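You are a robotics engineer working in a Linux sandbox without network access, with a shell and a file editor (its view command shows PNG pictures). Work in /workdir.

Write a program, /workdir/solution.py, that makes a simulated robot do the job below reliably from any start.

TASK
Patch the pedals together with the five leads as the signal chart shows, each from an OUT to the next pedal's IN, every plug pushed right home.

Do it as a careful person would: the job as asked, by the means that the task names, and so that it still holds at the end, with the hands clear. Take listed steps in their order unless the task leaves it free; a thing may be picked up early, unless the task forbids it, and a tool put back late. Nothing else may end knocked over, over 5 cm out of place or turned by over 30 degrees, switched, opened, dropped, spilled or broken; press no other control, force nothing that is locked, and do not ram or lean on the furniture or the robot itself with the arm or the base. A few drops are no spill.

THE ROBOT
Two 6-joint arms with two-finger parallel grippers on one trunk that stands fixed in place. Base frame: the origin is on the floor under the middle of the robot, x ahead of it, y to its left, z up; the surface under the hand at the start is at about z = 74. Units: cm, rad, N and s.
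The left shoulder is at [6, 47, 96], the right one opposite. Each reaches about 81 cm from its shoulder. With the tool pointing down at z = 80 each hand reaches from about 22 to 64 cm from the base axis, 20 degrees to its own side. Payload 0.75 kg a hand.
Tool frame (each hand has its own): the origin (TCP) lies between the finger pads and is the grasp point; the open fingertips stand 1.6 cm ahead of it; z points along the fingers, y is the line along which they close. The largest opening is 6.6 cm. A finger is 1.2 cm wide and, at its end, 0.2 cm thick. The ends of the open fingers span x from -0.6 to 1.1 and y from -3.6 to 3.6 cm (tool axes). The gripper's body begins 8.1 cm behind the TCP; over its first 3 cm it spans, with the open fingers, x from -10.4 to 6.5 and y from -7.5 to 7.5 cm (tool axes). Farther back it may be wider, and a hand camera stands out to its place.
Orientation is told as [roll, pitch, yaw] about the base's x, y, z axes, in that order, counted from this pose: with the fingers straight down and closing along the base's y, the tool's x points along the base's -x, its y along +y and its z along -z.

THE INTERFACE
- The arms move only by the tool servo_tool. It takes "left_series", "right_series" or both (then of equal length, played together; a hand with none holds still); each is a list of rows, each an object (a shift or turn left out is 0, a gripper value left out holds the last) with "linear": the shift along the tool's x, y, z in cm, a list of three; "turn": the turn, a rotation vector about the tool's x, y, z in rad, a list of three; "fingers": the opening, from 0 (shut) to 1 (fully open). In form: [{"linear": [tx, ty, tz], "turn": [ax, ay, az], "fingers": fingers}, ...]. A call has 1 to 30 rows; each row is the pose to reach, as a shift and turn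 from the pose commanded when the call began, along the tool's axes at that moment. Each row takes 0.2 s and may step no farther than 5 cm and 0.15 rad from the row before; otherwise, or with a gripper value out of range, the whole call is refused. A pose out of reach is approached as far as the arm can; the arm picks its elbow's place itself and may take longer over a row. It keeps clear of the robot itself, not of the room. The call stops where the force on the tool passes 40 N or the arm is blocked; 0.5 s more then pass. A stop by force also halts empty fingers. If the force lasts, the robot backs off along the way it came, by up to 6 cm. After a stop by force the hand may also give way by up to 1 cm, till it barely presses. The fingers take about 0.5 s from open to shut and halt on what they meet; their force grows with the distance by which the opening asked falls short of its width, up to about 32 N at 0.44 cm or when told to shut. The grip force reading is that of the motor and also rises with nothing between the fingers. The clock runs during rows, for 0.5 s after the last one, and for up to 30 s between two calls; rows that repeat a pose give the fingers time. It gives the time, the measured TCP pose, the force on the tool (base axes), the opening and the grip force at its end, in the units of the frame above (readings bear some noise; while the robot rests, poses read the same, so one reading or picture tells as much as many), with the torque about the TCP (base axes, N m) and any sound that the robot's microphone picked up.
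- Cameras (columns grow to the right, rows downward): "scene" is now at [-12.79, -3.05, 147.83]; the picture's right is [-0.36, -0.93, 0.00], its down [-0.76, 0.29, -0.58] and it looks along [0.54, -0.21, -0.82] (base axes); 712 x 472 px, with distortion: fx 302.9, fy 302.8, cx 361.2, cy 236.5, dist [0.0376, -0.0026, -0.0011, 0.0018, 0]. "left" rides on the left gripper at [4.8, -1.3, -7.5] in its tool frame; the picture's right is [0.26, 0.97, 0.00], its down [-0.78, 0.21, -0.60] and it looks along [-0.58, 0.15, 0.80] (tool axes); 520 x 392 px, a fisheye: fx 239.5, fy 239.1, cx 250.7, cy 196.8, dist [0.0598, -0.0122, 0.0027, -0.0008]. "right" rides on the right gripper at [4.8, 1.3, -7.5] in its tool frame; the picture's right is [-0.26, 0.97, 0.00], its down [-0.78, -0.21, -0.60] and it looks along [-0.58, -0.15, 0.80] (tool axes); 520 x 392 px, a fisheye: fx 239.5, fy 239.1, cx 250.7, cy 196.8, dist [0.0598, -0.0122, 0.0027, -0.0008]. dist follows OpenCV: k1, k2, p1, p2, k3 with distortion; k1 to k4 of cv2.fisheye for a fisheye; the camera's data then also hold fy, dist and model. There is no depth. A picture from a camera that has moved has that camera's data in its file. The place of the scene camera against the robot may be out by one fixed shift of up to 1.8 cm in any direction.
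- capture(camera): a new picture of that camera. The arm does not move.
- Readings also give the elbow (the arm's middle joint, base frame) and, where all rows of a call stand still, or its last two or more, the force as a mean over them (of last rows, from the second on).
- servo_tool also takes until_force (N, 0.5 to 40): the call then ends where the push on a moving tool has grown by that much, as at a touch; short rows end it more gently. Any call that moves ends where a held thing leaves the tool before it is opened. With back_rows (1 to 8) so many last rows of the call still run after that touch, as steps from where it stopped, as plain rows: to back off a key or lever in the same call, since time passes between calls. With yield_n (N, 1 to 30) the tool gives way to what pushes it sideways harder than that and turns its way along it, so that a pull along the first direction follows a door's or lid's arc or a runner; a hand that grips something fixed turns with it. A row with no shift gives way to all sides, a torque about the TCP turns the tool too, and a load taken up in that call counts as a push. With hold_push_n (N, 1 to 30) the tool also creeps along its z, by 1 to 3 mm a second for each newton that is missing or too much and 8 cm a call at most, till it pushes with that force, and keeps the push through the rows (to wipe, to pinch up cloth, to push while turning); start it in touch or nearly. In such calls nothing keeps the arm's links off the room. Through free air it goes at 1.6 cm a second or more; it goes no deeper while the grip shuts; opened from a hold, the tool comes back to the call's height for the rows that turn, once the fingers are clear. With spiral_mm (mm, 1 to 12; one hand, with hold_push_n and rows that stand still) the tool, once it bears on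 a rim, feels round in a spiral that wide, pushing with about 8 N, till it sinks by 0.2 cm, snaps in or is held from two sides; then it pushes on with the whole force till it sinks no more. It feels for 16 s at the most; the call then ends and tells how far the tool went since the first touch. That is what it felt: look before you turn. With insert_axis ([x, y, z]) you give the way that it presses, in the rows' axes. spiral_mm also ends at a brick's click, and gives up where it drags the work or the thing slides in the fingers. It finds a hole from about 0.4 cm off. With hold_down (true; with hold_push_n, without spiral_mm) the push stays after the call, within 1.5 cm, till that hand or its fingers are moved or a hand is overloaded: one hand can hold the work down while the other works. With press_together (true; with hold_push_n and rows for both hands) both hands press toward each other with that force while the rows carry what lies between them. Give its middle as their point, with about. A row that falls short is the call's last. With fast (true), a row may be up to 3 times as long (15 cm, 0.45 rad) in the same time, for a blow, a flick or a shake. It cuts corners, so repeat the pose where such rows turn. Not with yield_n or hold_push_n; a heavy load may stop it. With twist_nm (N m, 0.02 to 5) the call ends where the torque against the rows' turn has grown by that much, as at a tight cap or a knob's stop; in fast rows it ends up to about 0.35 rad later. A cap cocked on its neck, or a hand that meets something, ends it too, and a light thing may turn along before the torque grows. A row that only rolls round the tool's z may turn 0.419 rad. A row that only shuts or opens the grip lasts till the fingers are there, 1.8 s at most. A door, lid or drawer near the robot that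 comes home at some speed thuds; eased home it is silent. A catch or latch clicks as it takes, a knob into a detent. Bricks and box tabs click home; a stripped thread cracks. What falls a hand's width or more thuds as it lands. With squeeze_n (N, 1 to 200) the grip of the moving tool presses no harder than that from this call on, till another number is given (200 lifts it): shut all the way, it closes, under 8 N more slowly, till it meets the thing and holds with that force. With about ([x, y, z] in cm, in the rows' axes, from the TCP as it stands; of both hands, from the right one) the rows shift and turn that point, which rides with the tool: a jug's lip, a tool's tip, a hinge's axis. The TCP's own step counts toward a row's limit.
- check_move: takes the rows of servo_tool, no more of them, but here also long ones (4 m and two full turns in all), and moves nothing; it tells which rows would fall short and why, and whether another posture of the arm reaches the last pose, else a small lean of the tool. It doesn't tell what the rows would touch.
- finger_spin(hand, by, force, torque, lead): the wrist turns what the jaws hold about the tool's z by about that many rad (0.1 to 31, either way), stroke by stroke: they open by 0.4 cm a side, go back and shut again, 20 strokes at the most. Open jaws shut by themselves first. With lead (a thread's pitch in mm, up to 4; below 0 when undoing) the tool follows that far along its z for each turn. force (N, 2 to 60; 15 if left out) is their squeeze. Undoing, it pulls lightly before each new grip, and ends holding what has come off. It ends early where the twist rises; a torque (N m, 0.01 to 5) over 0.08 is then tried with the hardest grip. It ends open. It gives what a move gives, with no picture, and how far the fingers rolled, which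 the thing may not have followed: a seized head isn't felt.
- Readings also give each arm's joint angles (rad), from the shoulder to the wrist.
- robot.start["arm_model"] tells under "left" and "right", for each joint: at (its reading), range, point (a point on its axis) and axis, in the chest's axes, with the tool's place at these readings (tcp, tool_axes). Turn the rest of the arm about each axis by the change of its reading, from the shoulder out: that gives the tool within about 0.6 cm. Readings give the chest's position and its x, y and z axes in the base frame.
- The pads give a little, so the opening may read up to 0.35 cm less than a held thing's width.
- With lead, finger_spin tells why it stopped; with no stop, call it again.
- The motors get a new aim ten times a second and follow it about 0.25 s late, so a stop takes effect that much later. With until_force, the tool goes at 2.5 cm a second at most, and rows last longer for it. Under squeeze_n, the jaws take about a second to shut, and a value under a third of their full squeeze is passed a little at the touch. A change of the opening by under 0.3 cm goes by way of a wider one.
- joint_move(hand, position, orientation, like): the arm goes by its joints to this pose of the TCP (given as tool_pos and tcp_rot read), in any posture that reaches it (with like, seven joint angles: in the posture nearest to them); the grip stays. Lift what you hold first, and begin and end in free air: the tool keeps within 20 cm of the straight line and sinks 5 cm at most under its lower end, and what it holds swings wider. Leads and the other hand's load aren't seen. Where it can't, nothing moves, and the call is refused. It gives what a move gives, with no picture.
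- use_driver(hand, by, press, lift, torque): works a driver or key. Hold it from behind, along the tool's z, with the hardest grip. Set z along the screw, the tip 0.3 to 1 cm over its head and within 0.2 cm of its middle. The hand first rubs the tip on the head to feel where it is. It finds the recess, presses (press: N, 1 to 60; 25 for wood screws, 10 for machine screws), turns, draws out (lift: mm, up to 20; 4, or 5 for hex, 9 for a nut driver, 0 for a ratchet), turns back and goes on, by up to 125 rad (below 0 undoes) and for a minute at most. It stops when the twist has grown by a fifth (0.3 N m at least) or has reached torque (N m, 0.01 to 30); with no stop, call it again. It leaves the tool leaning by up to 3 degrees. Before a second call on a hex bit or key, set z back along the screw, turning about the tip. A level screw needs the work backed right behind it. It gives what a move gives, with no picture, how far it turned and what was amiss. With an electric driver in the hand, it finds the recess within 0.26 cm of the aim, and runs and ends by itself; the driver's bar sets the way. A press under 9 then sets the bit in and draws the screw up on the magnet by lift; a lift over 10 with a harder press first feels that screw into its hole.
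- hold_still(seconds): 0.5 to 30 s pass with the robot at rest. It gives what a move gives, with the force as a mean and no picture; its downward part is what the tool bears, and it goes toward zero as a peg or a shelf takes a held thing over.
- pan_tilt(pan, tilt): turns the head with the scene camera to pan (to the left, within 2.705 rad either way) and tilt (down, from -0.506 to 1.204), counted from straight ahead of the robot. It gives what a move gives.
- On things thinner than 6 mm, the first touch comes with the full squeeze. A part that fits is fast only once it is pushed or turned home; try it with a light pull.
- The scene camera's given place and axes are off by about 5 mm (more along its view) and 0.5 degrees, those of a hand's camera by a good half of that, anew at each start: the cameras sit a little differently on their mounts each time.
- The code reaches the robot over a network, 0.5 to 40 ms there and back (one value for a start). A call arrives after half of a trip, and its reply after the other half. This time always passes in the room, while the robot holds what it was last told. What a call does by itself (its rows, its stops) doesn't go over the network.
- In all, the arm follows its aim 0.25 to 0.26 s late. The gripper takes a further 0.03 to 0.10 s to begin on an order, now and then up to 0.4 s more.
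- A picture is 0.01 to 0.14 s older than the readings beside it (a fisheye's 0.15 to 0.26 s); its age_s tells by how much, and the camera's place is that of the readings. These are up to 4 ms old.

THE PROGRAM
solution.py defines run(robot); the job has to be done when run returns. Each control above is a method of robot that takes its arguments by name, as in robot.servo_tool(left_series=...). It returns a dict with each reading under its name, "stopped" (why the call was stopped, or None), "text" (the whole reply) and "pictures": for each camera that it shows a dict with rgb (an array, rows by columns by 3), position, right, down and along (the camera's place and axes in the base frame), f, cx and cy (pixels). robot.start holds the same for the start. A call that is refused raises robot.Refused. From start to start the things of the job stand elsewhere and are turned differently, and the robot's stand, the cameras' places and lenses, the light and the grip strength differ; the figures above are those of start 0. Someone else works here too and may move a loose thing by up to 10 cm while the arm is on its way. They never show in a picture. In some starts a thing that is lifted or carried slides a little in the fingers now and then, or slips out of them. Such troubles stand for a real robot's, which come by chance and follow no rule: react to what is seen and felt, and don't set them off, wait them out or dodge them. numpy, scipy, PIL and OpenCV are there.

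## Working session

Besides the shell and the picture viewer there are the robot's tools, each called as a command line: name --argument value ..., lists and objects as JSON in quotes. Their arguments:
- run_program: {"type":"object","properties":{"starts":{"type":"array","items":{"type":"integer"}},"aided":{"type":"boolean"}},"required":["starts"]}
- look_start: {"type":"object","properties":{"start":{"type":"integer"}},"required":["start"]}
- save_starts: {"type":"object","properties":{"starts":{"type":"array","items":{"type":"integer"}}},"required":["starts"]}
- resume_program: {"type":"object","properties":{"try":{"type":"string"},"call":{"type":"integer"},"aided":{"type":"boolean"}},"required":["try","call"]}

Start 0 reads:
time: 0.0
left_tool_pos: [33.53, 11.39, 99.01]
left_tcp_rot: [0.01, 0.007, -0.002]
left_force: [0.9, 0.7, 0.7]
left_moment: [-0.02, 0.04, -0.01]
left_opening: 6.58
left_finger_force: 0.1
left_joint angles: [0.913, 0.335, 0.0, 1.351, 0.0, 1.47, 0.911]
left_elbow: [15.46, 34.83, 122.27]
right_tool_pos: [33.24, -12.26, 99.02]
right_tcp_rot: [-0.01, 0.007, 0.002]
right_force: [0.6, -0.7, -0.3]
right_moment: [0.03, -0.02, -0.01]
right_opening: 6.6
right_finger_force: 0.1
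right_joint angles: [0.906, 0.304, 0.0, 1.395, 0.0, 1.456, 0.904]
right_elbow: [14.98, -35.36, 122.79]
chest position: [-0.0, 0.01, 96.01]
chest axes: [[1.0, -0.0002, 0.0], [0.0002, 1.0, 0.0], [0.0, 0.0, 1.0]]
head pan, tilt: [-0.368, 0.956]
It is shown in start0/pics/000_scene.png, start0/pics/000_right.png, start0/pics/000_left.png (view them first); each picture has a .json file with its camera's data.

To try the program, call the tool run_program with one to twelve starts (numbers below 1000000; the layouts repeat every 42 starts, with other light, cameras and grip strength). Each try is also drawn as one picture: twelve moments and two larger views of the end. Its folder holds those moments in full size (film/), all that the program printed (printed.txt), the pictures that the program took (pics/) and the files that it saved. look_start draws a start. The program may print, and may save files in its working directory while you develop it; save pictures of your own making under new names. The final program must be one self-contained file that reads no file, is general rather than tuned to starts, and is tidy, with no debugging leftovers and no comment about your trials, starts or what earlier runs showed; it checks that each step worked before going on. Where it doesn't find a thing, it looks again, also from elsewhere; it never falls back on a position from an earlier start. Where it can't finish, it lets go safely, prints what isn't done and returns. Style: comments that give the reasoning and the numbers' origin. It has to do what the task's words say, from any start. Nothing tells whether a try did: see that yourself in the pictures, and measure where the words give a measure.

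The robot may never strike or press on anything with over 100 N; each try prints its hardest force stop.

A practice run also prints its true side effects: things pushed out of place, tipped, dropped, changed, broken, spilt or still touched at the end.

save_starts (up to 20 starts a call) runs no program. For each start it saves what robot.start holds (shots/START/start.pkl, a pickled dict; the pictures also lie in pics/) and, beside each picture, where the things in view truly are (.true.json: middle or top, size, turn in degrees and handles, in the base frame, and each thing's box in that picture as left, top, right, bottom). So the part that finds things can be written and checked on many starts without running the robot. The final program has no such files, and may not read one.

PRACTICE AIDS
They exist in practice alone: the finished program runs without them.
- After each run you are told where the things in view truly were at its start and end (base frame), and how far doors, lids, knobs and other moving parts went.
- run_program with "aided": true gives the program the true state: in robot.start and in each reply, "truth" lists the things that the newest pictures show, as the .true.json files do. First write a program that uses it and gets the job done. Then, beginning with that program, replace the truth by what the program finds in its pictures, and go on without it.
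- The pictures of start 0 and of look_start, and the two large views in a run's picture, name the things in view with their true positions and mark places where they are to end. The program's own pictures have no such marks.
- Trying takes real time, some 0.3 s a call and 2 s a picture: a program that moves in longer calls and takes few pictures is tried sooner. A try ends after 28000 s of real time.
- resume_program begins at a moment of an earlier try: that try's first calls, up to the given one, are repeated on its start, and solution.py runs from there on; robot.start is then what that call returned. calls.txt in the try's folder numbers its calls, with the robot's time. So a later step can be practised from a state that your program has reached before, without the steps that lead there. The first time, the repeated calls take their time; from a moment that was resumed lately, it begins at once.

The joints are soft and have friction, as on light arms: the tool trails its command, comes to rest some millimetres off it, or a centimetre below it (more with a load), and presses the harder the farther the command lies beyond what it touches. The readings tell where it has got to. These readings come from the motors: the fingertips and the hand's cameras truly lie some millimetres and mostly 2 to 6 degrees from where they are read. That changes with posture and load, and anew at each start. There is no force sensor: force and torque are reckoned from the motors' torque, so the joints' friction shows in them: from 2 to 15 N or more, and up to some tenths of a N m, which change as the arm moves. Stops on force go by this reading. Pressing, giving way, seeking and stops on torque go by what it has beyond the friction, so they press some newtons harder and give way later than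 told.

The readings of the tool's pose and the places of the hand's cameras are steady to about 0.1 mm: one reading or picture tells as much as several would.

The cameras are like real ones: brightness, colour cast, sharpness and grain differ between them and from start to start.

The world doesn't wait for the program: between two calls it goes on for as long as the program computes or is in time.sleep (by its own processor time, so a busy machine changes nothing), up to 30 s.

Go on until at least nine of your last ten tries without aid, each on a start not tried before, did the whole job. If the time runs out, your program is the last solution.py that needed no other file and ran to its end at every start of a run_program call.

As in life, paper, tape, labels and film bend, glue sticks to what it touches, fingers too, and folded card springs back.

```bash
cd /workdir; ls -laR . | head -50; cat start0/pics/*.json; nproc; free -g; python3 --version
```

```text
.:
total 16
drwxr-xr-x  4 agent agent 4096 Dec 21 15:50 .
drwxr-xr-x 22 root  root  4096 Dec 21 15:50 ..
drwxr-xr-x  2 agent agent 4096 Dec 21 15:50 pics
drwxr-xr-x  3 agent agent 4096 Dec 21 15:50 start0

./pics:
total 8
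drwxr-xr-x 2 agent agent 4096 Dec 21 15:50 .
drwxr-xr-x 4 agent agent 4096 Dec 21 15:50 ..

./start0:
total 12
drwxr-xr-x 3 agent agent 4096 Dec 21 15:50 .
drwxr-xr-x 4 agent agent 4096 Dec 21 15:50 ..
drwxr-xr-x 2 agent agent 4096 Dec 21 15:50 pics

./start0/pics:
total 1020
drwxr-xr-x 2 agent agent   4096 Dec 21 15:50 .
drwxr-xr-x 3 agent agent   4096 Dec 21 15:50 ..
-rw-r--r-- 1 agent agent    272 Jan  1  1970 000_left.json
-rw-r--r-- 1 agent agent 289351 Jan  1  1970 000_left.png
-rw-r--r-- 1 agent agent    272 Jan  1  1970 000_right.json
-rw-r--r-- 1 agent agent 296551 Jan  1  1970 000_right.png
-rw-r--r-- 1 agent agent    276 Jan  1  1970 000_scene.json
-rw-r--r-- 1 agent agent 432113 Jan  1  1970 000_scene.png
{"position": [28.75, 10.07, 106.37], "right": [-0.2546, 0.9669, 0.0113], "down": [0.7811, 0.1988, 0.592], "along": [0.5701, 0.1596, -0.8059], "f": 239.5, "cx": 250.7, "cy": 196.8, "fy": 239.1, "dist": [0.0598, -0.0122, 0.0027, -0.0008], "model": "fisheye", "age_s": 0.202}{"position": [28.5, -10.86, 106.66], "right": [0.255, 0.9668, -0.0137], "down": [0.7811, -0.1976, 0.5924], "along": [0.57, -0.1617, -0.8055], "f": 239.5, "cx": 250.7, "cy": 196.8, "fy": 239.1, "dist": [0.0598, -0.0122, 0.0027, -0.0008], "model": "fisheye", "age_s": 0.247}{"position": [-12.79, -3.05, 147.83], "right": [-0.3601, -0.9329, 0.0], "down": [-0.7624, 0.2943, -0.5764], "along": [0.5377, -0.2075, -0.8172], "f": 302.9, "cx": 361.2, "cy": 236.5, "fy": 302.8, "dist": [0.0376, -0.0026, -0.0011, 0.0018, 0], "model": "radial", "age_s": 0.02}2
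               total        used        free      shared  buff/cache   available
Mem:               3           0           3           0           0           3
Swap:              0           0           0
Python 3.13.15
```

View /workdir/start0/pics/000_scene.png

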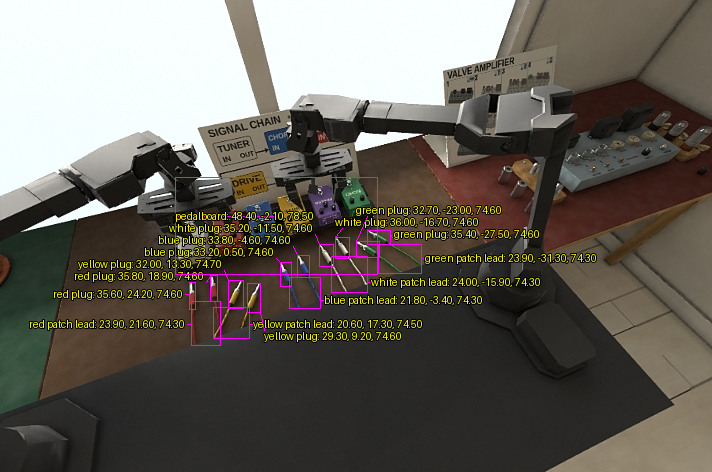

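View /workdir/start0/pics/000_right.png

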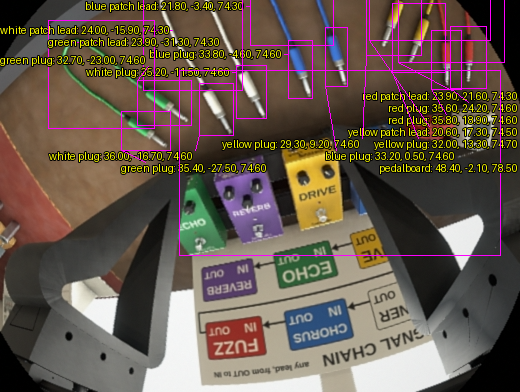

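View /workdir/start0/pics/000_left.png

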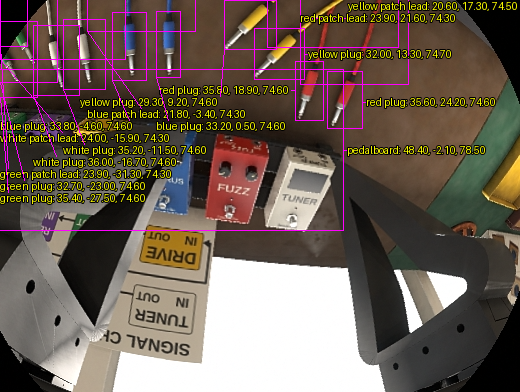

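save_starts --starts '[0,1,2,3,4,5,6,7,8,9,10,11,12,13,14,15,16,17,18,19]'

```text
shots/0: start.pkl, pics/000_scene.true.json, pics/000_right.true.json, pics/000_left.true.json
shots/1: start.pkl, pics/000_scene.true.json, pics/000_right.true.json, pics/000_left.true.json
shots/2: start.pkl, pics/000_scene.true.json, pics/000_right.true.json, pics/000_left.true.json
shots/3: start.pkl, pics/000_scene.true.json, pics/000_right.true.json, pics/000_left.true.json
shots/4: start.pkl, pics/000_scene.true.json, pics/000_right.true.json, pics/000_left.true.json
shots/5: start.pkl, pics/000_scene.true.json, pics/000_right.true.json, pics/000_left.true.json
shots/6: start.pkl, pics/000_scene.true.json, pics/000_right.true.json, pics/000_left.true.json
shots/7: start.pkl, pics/000_scene.true.json, pics/000_right.true.json, pics/000_left.true.json
shots/8: start.pkl, pics/000_scene.true.json, pics/000_right.true.json, pics/000_left.true.json
shots/9: start.pkl, pics/000_scene.true.json, pics/000_right.true.json, pics/000_left.true.json
shots/10: start.pkl, pics/000_scene.true.json, pics/000_right.true.json, pics/000_left.true.json
shots/11: start.pkl, pics/000_scene.true.json, pics/000_right.true.json, pics/000_left.true.json
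shots/12: start.pkl, pics/000_scene.true.json, pics/000_right.true.json, pics/000_left.true.json
shots/13: start.pkl, pics/000_scene.true.json, pics/000_right.true.json, pics/000_left.true.json
shots/14: start.pkl, pics/000_scene.true.json, pics/000_right.true.json, pics/000_left.true.json
shots/15: start.pkl, pics/000_scene.true.json, pics/000_right.true.json, pics/000_left.true.json
shots/16: start.pkl, pics/000_scene.true.json, pics/000_right.true.json, pics/000_left.true.json
shots/17: start.pkl, pics/000_scene.true.json, pics/000_right.true.json, pics/000_left.true.json
shots/18: start.pkl, pics/000_scene.true.json, pics/000_right.true.json, pics/000_left.true.json
shots/19: start.pkl, pics/000_scene.true.json, pics/000_right.true.json, pics/000_left.true.json
```

look_start --start 1

```text
time: 0.0
left_tool_pos: [37.98, 30.02, 102.88]
left_tcp_rot: [0.005, 0.01, -0.003]
left_force: [-0.8, 0.3, -0.4]
left_moment: [0.0, -0.01, -0.01]
left_opening: 6.56
left_finger_force: 0.2
left_joint angles: [0.489, 0.021, 0.0, 1.649, 0.0, 1.482, 0.485]
left_elbow: [11.59, 43.8, 125.83]
right_tool_pos: [28.99, -0.5, 105.07]
right_tcp_rot: [-0.014, 0.007, 0.001]
right_force: [2.1, 2.7, 1.2]
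right_moment: [-0.13, 0.06, 0.05]
right_opening: 6.58
right_finger_force: 0.1
right_joint angles: [1.112, 0.7, 0.0, 0.532, 0.0, 1.923, 1.108]
right_elbow: [16.72, -25.57, 115.13]
chest position: [0.01, 0.0, 96.01]
chest axes: [[1.0, 0.0, 0.0], [0.0, 1.0, 0.0], [0.0, 0.0, 1.0]]
head pan, tilt: [0.14, 0.892]
pictures: runs/002_start1/pics/000_scene.png, runs/002_start1/pics/000_right.png, runs/002_start1/pics/000_left.png
```

```bash
cd /workdir; ls shots/0/pics; cat shots/0/pics/000_scene.true.json; echo; python3 -c "
import pickle
d=pickle.load(open('shots/0/start.pkl','rb'))
for k,v in d.items():
    if k=='pictures':
        for c,p in v.items(): print(c,{kk:(vv if kk!='rgb' else vv.shape) for kk,vv in p.items()})
    else: print(k,':',v)
"; pip list 2>/dev/null; which gcc g++ cc
```

```text
000_left.json
000_left.png
000_left.true.json
000_right.json
000_right.png
000_right.true.json
000_scene.json
000_scene.png
000_scene.true.json
{"time_s": 0.0, "things": [{"name": "red patch lead", "centre": [23.9, 21.6, 74.3], "corners": [[31.5, 18.9, 74.6], [31.3, 24.3, 74.6], [18.3, 23.6, 74.2], [17.8, 19.8, 74.2]], "top_z": 74.7, "box": [191, 301, 220, 345]}, {"name": "red plug", "centre": [35.6, 24.2, 74.6], "size": [1.3, 1.3, 7.0], "yaw": -91.0, "tilt": 90, "foot_top_z": [74.0, 75.3], "box": [189, 282, 195, 309]}, {"name": "red plug", "centre": [35.8, 18.9, 74.6], "size": [1.3, 1.3, 7.0], "yaw": -89.0, "tilt": 90, "foot_top_z": [74.0, 75.3], "box": [210, 275, 217, 301]}, {"name": "yellow patch lead", "centre": [20.6, 17.3, 74.5], "corners": [[28.3, 15.4, 74.7], [16.9, 21.7, 74.7], [14.6, 18.7, 74.3], [25.6, 11.4, 74.6]], "top_z": 74.8, "box": [213, 307, 249, 338]}, {"name": "yellow plug", "centre": [32.0, 13.3, 74.7], "size": [1.3, 1.3, 7.0], "yaw": -120.0, "tilt": 89, "foot_top_z":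 [73.9, 75.4], "box": [228, 280, 243, 308]}, {"name": "yellow plug", "centre": [29.3, 9.2, 74.6], "size": [1.3, 1.3, 7.0], "yaw": -122.0, "tilt": 90, "foot_top_z": [74.0, 75.3], "box": [247, 283, 260, 312]}, {"name": "blue patch lead", "centre": [21.8, -3.4, 74.3], "corners": [[29.6, -5.1, 74.6], [29.0, 0.0, 74.6], [15.5, -2.4, 74.2], [15.8, -5.9, 74.2]], "top_z": 74.7, "box": [289, 277, 320, 308]}, {"name": "blue plug", "centre": [33.2, 0.5, 74.6], "size": [1.3, 1.3, 7.0], "yaw": -83.0, "tilt": 90, "foot_top_z": [74.0, 75.3], "box": [280, 262, 291, 286]}, {"name": "blue plug", "centre": [33.8, -4.6, 74.6], "size": [1.3, 1.3, 7.0], "yaw": -83.0, "tilt": 90, "foot_top_z": [74.0, 75.3], "box": [297, 255, 309, 277]}, {"name": "white patch lead", "centre": [24.0, -15.9, 74.3], "corners": [[31.8, -17.4, 74.6], [30.9, -12.2, 74.6], [18.0, -14.8, 74.2], [18.5, -18.4, 74.2]], "top_z": 74.7, "box": [331, 256, 367, 292]}, {"name": "white plug", "centre": [35.2, -11.5, 74.6], "size": [1.3, 1.3, 7.0], "yaw": -81.0, "tilt": 90, "foot_top_z": [74.0, 75.3], "box": [319, 244, 333, 266]}, {"name": "white plug", "centre": [36.0, -16.7, 74.6], "size": [1.3, 1.3, 7.0], "yaw": -81.0, "tilt": 90, "foot_top_z": [74.0, 75.3], "box": [335, 237, 349, 258]}, {"name": "green patch lead", "centre": [23.9, -31.3, 74.3], "corners": [[31.7, -29.7, 74.6], [29.0, -25.3, 74.6], [17.9, -32.5, 74.2], [19.7, -35.6, 74.2]], "top_z": 74.7, "box": [378, 244, 421, 273]}, {"name": "green plug", "centre": [32.7, -23.0, 74.6], "size": [1.3, 1.3, 7.0], "yaw": -59.0, "tilt": 90, "foot_top_z": [74.0, 75.3], "box": [356, 241, 379, 257]}, {"name": "green plug", "centre": [35.4, -27.5, 74.6], "size": [1.3, 1.3, 7.0], "yaw": -59.0, "tilt": 90, "foot_top_z": [74.0, 75.3], "box": [367, 230, 390, 244]}, {"name": "pedalboard",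 "centre": [48.4, -2.1, 78.5], "size": [57.0, 12.4, 9.0], "yaw": -90.0, "tilt": 0, "foot_top_z": [74.0, 83.0], "box": [175, 177, 377, 274]}]}
stopped : None
text : time: 0.0
left_tool_pos: [33.53, 11.39, 99.01]
left_tcp_rot: [0.01, 0.007, -0.002]
left_force: [0.9, 0.7, 0.7]
left_moment: [-0.02, 0.04, -0.01]
left_opening: 6.58
left_finger_force: 0.1
left_joint angles: [0.913, 0.335, 0.0, 1.351, 0.0, 1.47, 0.911]
left_elbow: [15.46, 34.83, 122.27]
right_tool_pos: [33.24, -12.26, 99.02]
right_tcp_rot: [-0.01, 0.007, 0.002]
right_force: [0.6, -0.7, -0.3]
right_moment: [0.03, -0.02, -0.01]
right_opening: 6.6
right_finger_force: 0.1
right_joint angles: [0.906, 0.304, 0.0, 1.395, 0.0, 1.456, 0.904]
right_elbow: [14.98, -35.36, 122.79]
chest position: [-0.0, 0.01, 96.01]
chest axes: [[1.0, -0.0002, 0.0], [0.0002, 1.0, 0.0], [0.0, 0.0, 1.0]]
head pan, tilt: [-0.368, 0.956]
time : 0.0
left_tool_pos : [33.53, 11.39, 99.01]
left_tcp_rot : [0.01, 0.007, -0.002]
left_force : [0.9, 0.7, 0.7]
left_moment : [-0.02, 0.04, -0.01]
left_opening : 6.58
left_finger_force : 0.1
left_joint angles : [0.913, 0.335, 0.0, 1.351, 0.0, 1.47, 0.911]
left_elbow : [15.46, 34.83, 122.27]
right_tool_pos : [33.24, -12.26, 99.02]
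right_tcp_rot : [-0.01, 0.007, 0.002]
right_force : [0.6, -0.7, -0.3]
right_moment : [0.03, -0.02, -0.01]
right_opening : 6.6
right_finger_force : 0.1
right_joint angles : [0.906, 0.304, 0.0, 1.395, 0.0, 1.456, 0.904]
right_elbow : [14.98, -35.36, 122.79]
chest position : [-0.0, 0.01, 96.01]
chest axes : [[1.0, -0.0002, 0.0], [0.0002, 1.0, 0.0], [0.0, 0.0, 1.0]]
head pan, tilt : [-0.368, 0.956]
scene {'position': array([-12.79,  -3.05, 147.83]), 'right': array([-0.3601, -0.9329,  0.    ]), 'down': array([-0.7624,  0.2943, -0.5764]), 'along': array([ 0.5377, -0.2075, -0.8172]), 'f': 302.9, 'cx': 361.2, 'cy': 236.5, 'fy': 302.8, 'dist': array([ 0.0376, -0.0026, -0.0011,  0.0018,  0.    ]), 'model': 'radial', 'age_s': 0.02, 'rgb': (472, 712, 3)}
right {'position': array([ 28.5 , -10.86, 106.66]), 'right': array([ 0.255 ,  0.9668, -0.0137]), 'down': array([ 0.7811, -0.1976,  0.5924]), 'along': array([ 0.57  , -0.1617, -0.8055]), 'f': 239.5, 'cx': 250.7, 'cy': 196.8, 'fy': 239.1, 'dist': array([ 0.0598, -0.0122,  0.0027, -0.0008]), 'model': 'fisheye', 'age_s': 0.247, 'rgb': (392, 520, 3)}
left {'position': array([ 28.75,  10.07, 106.37]), 'right': array([-0.2546,  0.9669,  0.0113]), 'down': array([0.7811, 0.1988, 0.592 ]), 'along': array([ 0.5701,  0.1596, -0.8059]), 'f': 239.5, 'cx': 250.7, 'cy': 196.8, 'fy': 239.1, 'dist': array([ 0.0598, -0.0122,  0.0027, -0.0008]), 'model': 'fisheye', 'age_s': 0.202, 'rgb': (392, 520, 3)}
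arm_model : {'left': {'at': [0.91263, 0.33423, 0.0, 1.35071, 0.00035, 1.46974, 0.91071], 'range': [[-3.05433, 3.05433], [-1.81514, 1.22173], [0.0, 0.0], [0.03491, 3.10669], [-3.05433, 3.05433], [-1.8326, 2.19911], [-3.05433, 3.05433]], 'point': [[6.0, 47.0, -4.81], [6.0, 47.0, 0.0], [6.0, 47.0, 0.0], [15.46, 34.76, 26.39], [27.61, 19.04, 24.11], [33.69, 11.18, 22.97], [33.6, 11.29, 12.49]], 'axis': [[0.0, 0.0, -1.0], [0.7911, 0.6116, 0.0], [0.0, 0.0, 0.0], [0.7911, 0.6116, 0.0], [-0.6077, 0.786, 0.1139], [0.7911, 0.6117, -0.0004], [0.0084, -0.0102, 0.9999]], 'slides': [False, False, False, False, False, False, False], 'tcp': [33.53, 11.39, 3.0], 'tool_axes': [[-1.0, 0.001, 0.0076], [0.0011, 0.9999, 0.0102], [-0.0076, 0.0102, -0.9999]]}, 'right': {'at': [0.90635, 0.30439, 0.0, 1.39452, -0.00017, 1.4563, 0.90426], 'range': [[-3.05433, 3.05433], [-1.81514, 1.22173], [0.0, 0.0], [0.03491, 3.10669], [-3.05433, 3.05433], [-1.8326, 2.19911], [-3.05433, 3.05433]], 'point': [[6.0, -47.0, -4.8], [6.0, -47.0, 0.0], [6.0, -47.0, 0.0], [15.05, -35.45, 26.84], [27.28, -19.83, 24.28], [33.39, -12.02, 23.0], [33.31, -12.14, 12.53]], 'axis': [[0.0, 0.0, 1.0], [-0.7873, 0.6166, 0.0], [0.0, 0.0, 0.0], [-0.7873, 0.6166, 0.0], [0.6116, 0.7808, -0.1277], [-0.7873, 0.6166, -0.0002], [-0.0082, -0.0109, -0.9999]], 'slides': [False, False, False, False, False, False, False], 'tcp': [33.24, -12.24, 3.03], 'tool_axes': [[-1.0, -0.0014, 0.0074], [-0.0015, 0.9999, -0.0109], [-0.0074, -0.0109, -0.9999]]}}which: no gcc in (/usr/local/sbin:/usr/local/bin:/usr/sbin:/usr/bin:/sbin:/bin)
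which: no g++ in (/usr/local/sbin:/usr/local/bin:/usr/sbin:/usr/bin:/sbin:/bin)
which: no cc in (/usr/local/sbin:/usr/local/bin:/usr/sbin:/usr/bin:/sbin:/bin)
```

View /workdir/runs/002_start1/pics/000_scene.png

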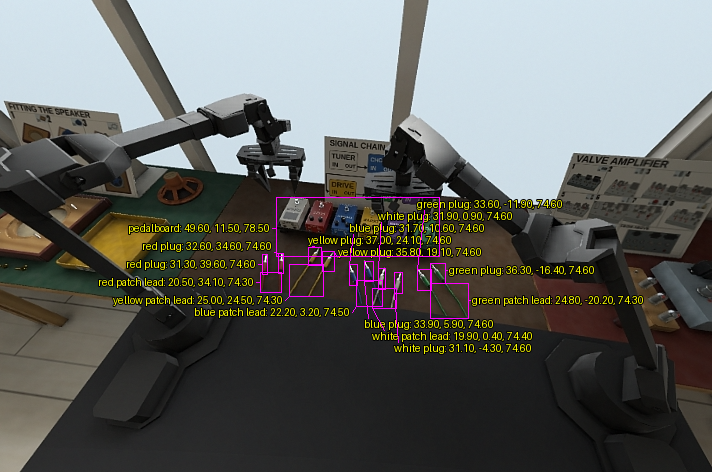

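save_starts --starts '[20,21,22,23,24,25,26,27,28,29,30,31,32,33,34,35,36,37,38,39]'

```text
shots/20: start.pkl, pics/000_scene.true.json, pics/000_right.true.json, pics/000_left.true.json
shots/21: start.pkl, pics/000_scene.true.json, pics/000_right.true.json, pics/000_left.true.json
shots/22: start.pkl, pics/000_scene.true.json, pics/000_right.true.json, pics/000_left.true.json
shots/23: start.pkl, pics/000_scene.true.json, pics/000_right.true.json, pics/000_left.true.json
shots/24: start.pkl, pics/000_scene.true.json, pics/000_right.true.json, pics/000_left.true.json
shots/25: start.pkl, pics/000_scene.true.json, pics/000_right.true.json, pics/000_left.true.json
shots/26: start.pkl, pics/000_scene.true.json, pics/000_right.true.json, pics/000_left.true.json
shots/27: start.pkl, pics/000_scene.true.json, pics/000_right.true.json, pics/000_left.true.json
shots/28: start.pkl, pics/000_scene.true.json, pics/000_right.true.json, pics/000_left.true.json
shots/29: start.pkl, pics/000_scene.true.json, pics/000_right.true.json, pics/000_left.true.json
shots/30: start.pkl, pics/000_scene.true.json, pics/000_right.true.json, pics/000_left.true.json
shots/31: start.pkl, pics/000_scene.true.json, pics/000_right.true.json, pics/000_left.true.json
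shots/32: start.pkl, pics/000_scene.true.json, pics/000_right.true.json, pics/000_left.true.json
shots/33: start.pkl, pics/000_scene.true.json, pics/000_right.true.json, pics/000_left.true.json
shots/34: start.pkl, pics/000_scene.true.json, pics/000_right.true.json, pics/000_left.true.json
shots/35: start.pkl, pics/000_scene.true.json, pics/000_right.true.json, pics/000_left.true.json
shots/36: start.pkl, pics/000_scene.true.json, pics/000_right.true.json, pics/000_left.true.json
shots/37: start.pkl, pics/000_scene.true.json, pics/000_right.true.json, pics/000_left.true.json
shots/38: start.pkl, pics/000_scene.true.json, pics/000_right.true.json, pics/000_left.true.json
shots/39: start.pkl, pics/000_scene.true.json, pics/000_right.true.json, pics/000_left.true.json
```

save_starts --starts '[40,41,42,43,84,85]'

```text
shots/40: start.pkl, pics/000_scene.true.json, pics/000_right.true.json, pics/000_left.true.json
shots/41: start.pkl, pics/000_scene.true.json, pics/000_right.true.json, pics/000_left.true.json
shots/42: start.pkl, pics/000_scene.true.json, pics/000_right.true.json, pics/000_left.true.json
shots/43: start.pkl, pics/000_scene.true.json, pics/000_right.true.json, pics/000_left.true.json
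shots/84: start.pkl, pics/000_scene.true.json, pics/000_right.true.json, pics/000_left.true.json
shots/85: start.pkl, pics/000_scene.true.json, pics/000_right.true.json, pics/000_left.true.json
```

```bash
cd /workdir; cat > dev/mont.py <<'E'
import sys,cv2,numpy as np
def mont(files,out,cols=3,scale=1.0,crop=None,labels=None):
    ims=[]
    for i,f in enumerate(files):
        im=cv2.imread(f) if isinstance(f,str) else f.copy()
        if crop: im=im[crop[1]:crop[3],crop[0]:crop[2]]
        if scale!=1: im=cv2.resize(im,None,fx=scale,fy=scale,interpolation=cv2.INTER_CUBIC if scale>1 else cv2.INTER_AREA)
        lab=labels[i] if labels else (f[-28:] if isinstance(f,str) else '')
        cv2.putText(im,str(lab),(3,12),0,0.4,(0,0,0),3);cv2.putText(im,str(lab),(3,12),0,0.4,(0,255,255),1)
        ims.append(im)
    h=max(i.shape[0] for i in ims);w=max(i.shape[1] for i in ims)
    rows=(len(ims)+cols-1)//cols
    M=np.zeros((h*rows,w*cols,3),np.uint8)
    for k,im in enumerate(ims): M[k//cols*h:k//cols*h+im.shape[0],k%cols*w:k%cols*w+im.shape[1]]=im
    cv2.imwrite(out,M)
if __name__=='__main__':
    mont(sys.argv[4:],sys.argv[1],int(sys.argv[2]),float(sys.argv[3]))
E
python3 dev/mont.py tmp/a.png 3 1 shots/{2,8,15,20,25,37}/pics/000_scene.png
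python3 dev/mont.py tmp/b.png 4 1 shots/{2,8,15,20,25,37}/pics/000_{left,right}.png
```

```text
(no output)
```

View /workdir/tmp/a.png

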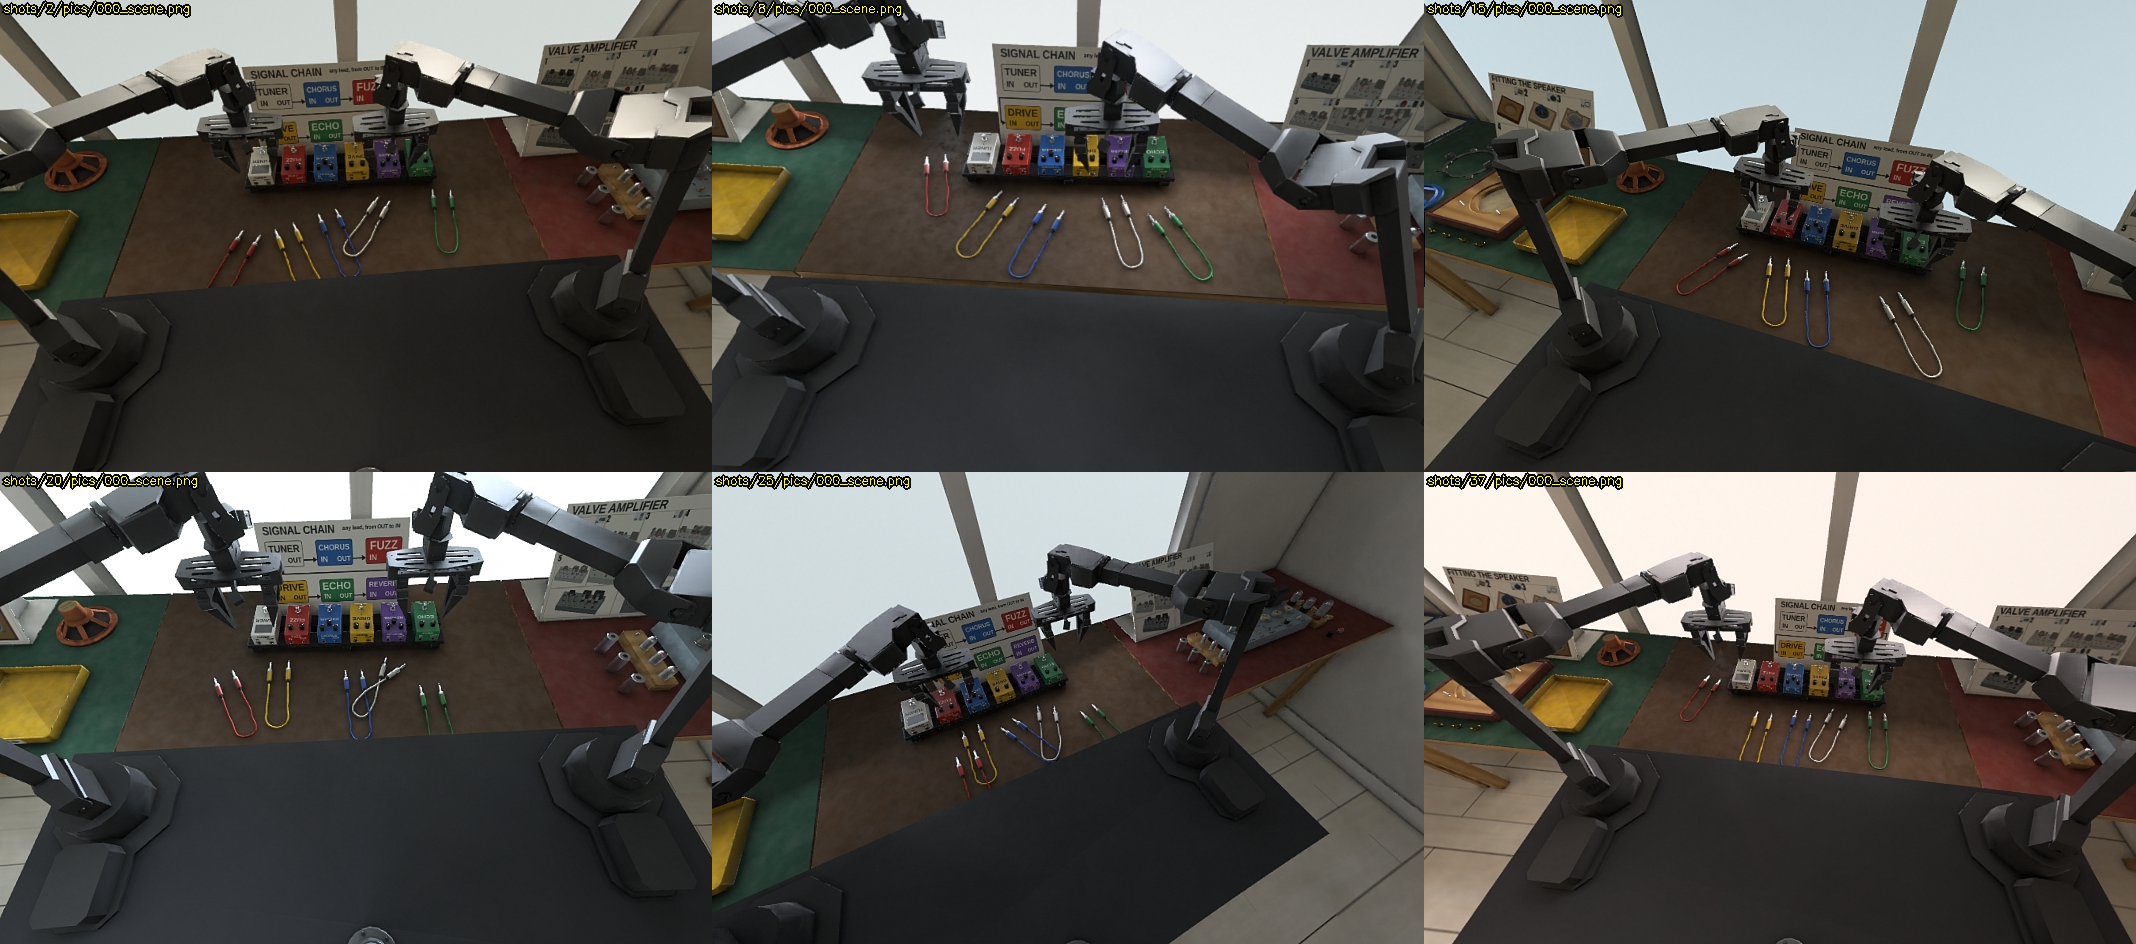

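View /workdir/tmp/b.png

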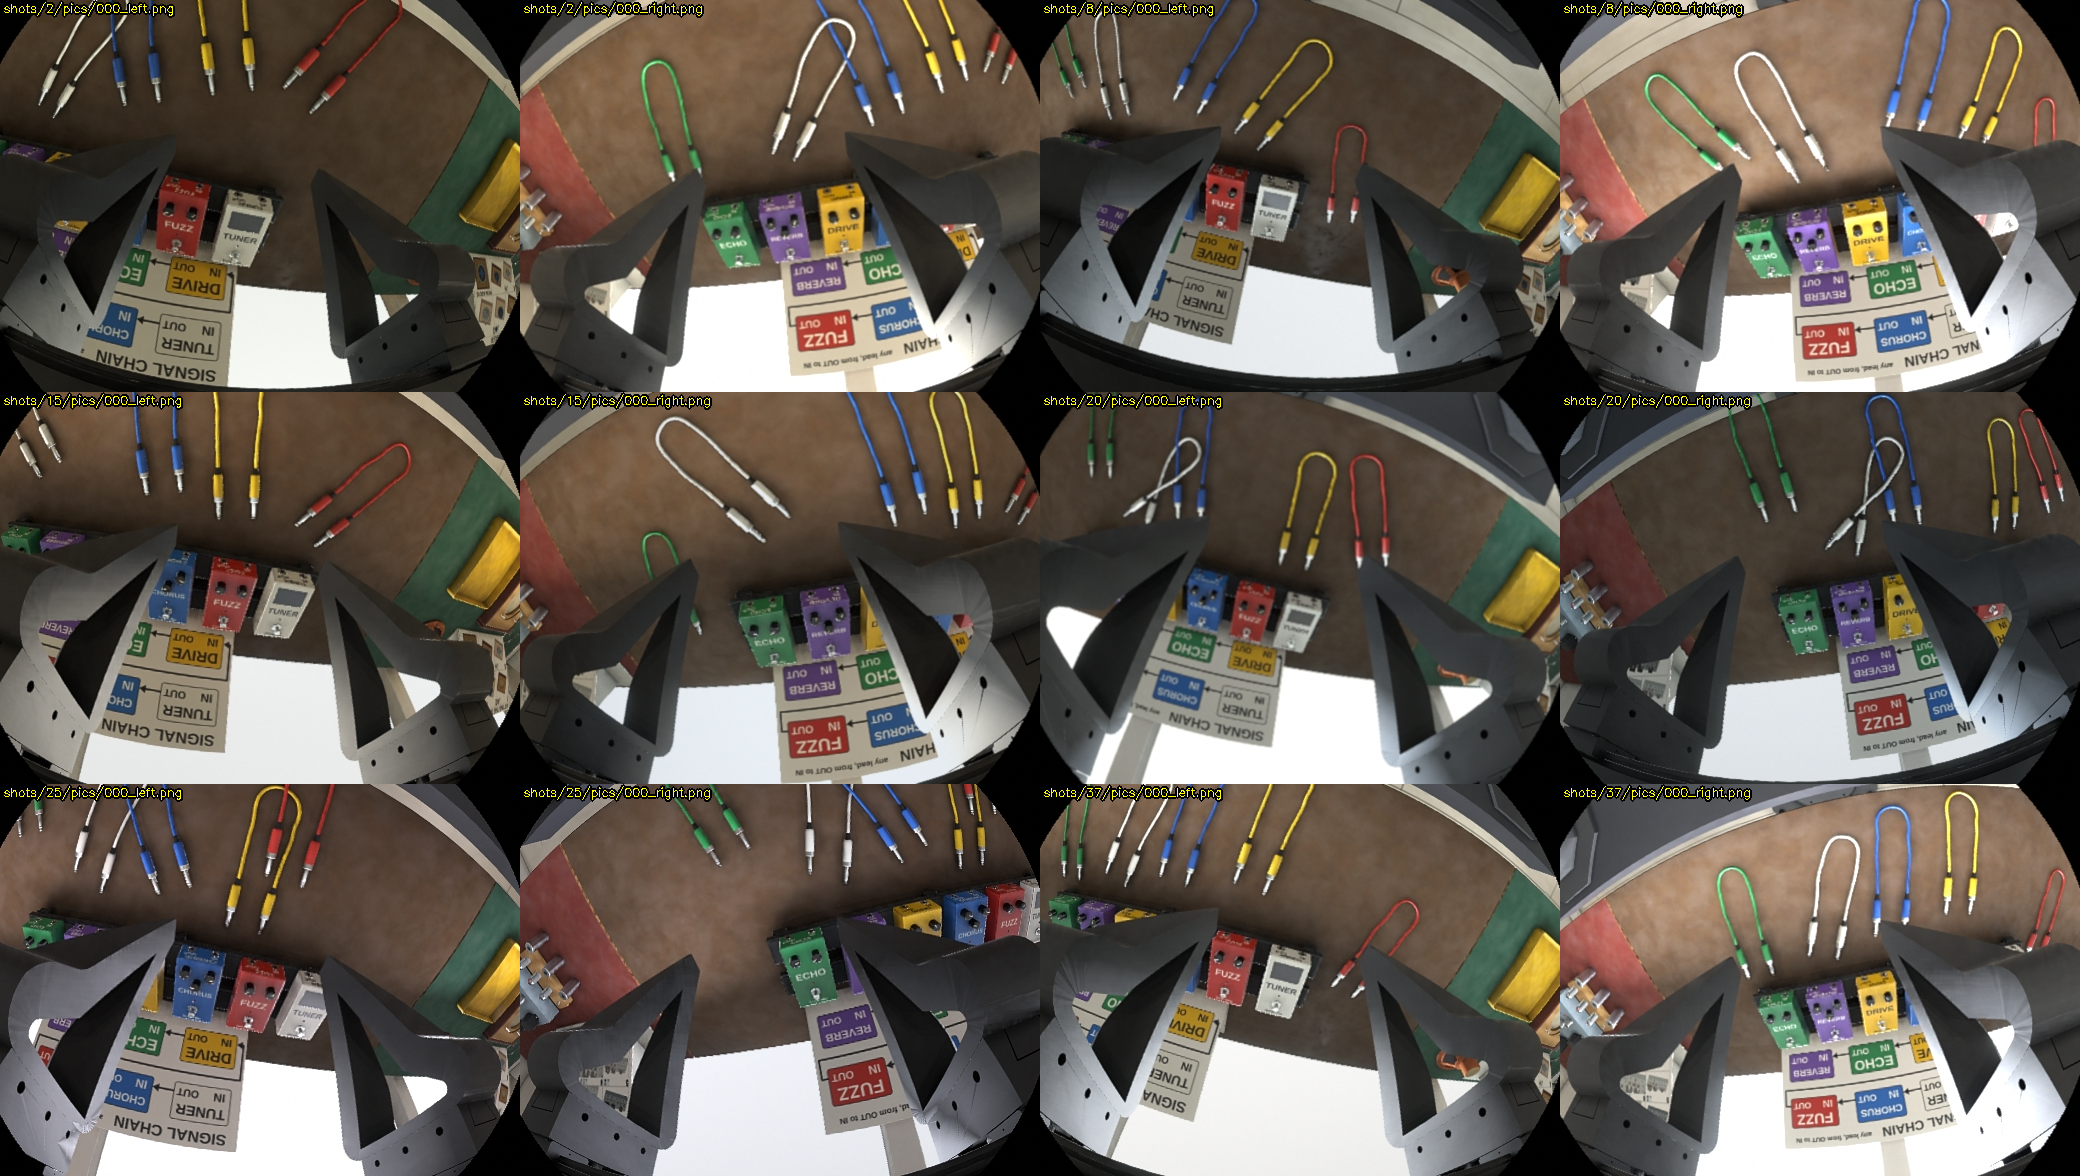

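```bash
cd /workdir; cat > dev/cam.py <<'E'
import numpy as np, cv2, json
def project(c,P):
    P=np.atleast_2d(np.asarray(P,float))-np.asarray(c['position'])
    X=P@np.asarray(c['right']);Y=P@np.asarray(c['down']);Z=P@np.asarray(c['along'])
    d=c['dist']
    if c['model']=='fisheye':
        r=np.hypot(X,Y)+1e-12;th=np.arctan2(r,Z);t2=th*th
        td=th*(1+t2*(d[0]+t2*(d[1]+t2*(d[2]+t2*d[3]))))
        x=X/r*td;y=Y/r*td
    else:
        a=X/Z;b=Y/Z;r2=a*a+b*b;k=1+r2*(d[0]+r2*(d[1]+r2*d[4]))
        x=a*k+2*d[2]*a*b+d[3]*(r2+2*a*a);y=b*k+d[2]*(r2+2*b*b)+2*d[3]*a*b
    return np.stack([x*c['f']+c['cx'],y*c['fy']+c['cy']],-1)
def rect(c,img,o,u,v,w,h,res):
    U,V=np.meshgrid(np.arange(int(w/res))*res,np.arange(int(h/res))*res)
    P=np.asarray(o,float)+U[...,None]*np.asarray(u,float)+V[...,None]*np.asarray(v,float)
    uv=project(c,P.reshape(-1,3)).reshape(U.shape+(2,)).astype(np.float32)
    return cv2.remap(img,uv[...,0],uv[...,1],cv2.INTER_CUBIC)
E
cat > dev/a.py <<'E'
import sys;sys.path.insert(0,'dev')
from cam import *;from mont import mont
import pickle
ims=[];ims2=[]
for s in range(42):
    d=pickle.load(open(f'shots/{s}/start.pkl','rb'))
    t=json.load(open(f'shots/{s}/pics/000_scene.true.json'))['things']
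    pb=[x for x in t if x['name']=='pedalboard'][0]['centre']
    c=d['pictures']['scene'];im=c['rgb'][...,::-1].copy()
    ims.append(rect(c,im,[pb[0]+14,pb[1]+32,110],[0,-1,0],[0,0,-1],64,58,0.22))
    ims2.append(rect(c,im,[68,55,74.5],[0,-1,0],[-1,0,0],105,55,0.3))
mont(ims,'tmp/a.png',7,1,labels=list(range(42)))
mont(ims2,'tmp/b.png',6,1,labels=list(range(42)))
E
python3 dev/a.py
```

```text
(no output)
```

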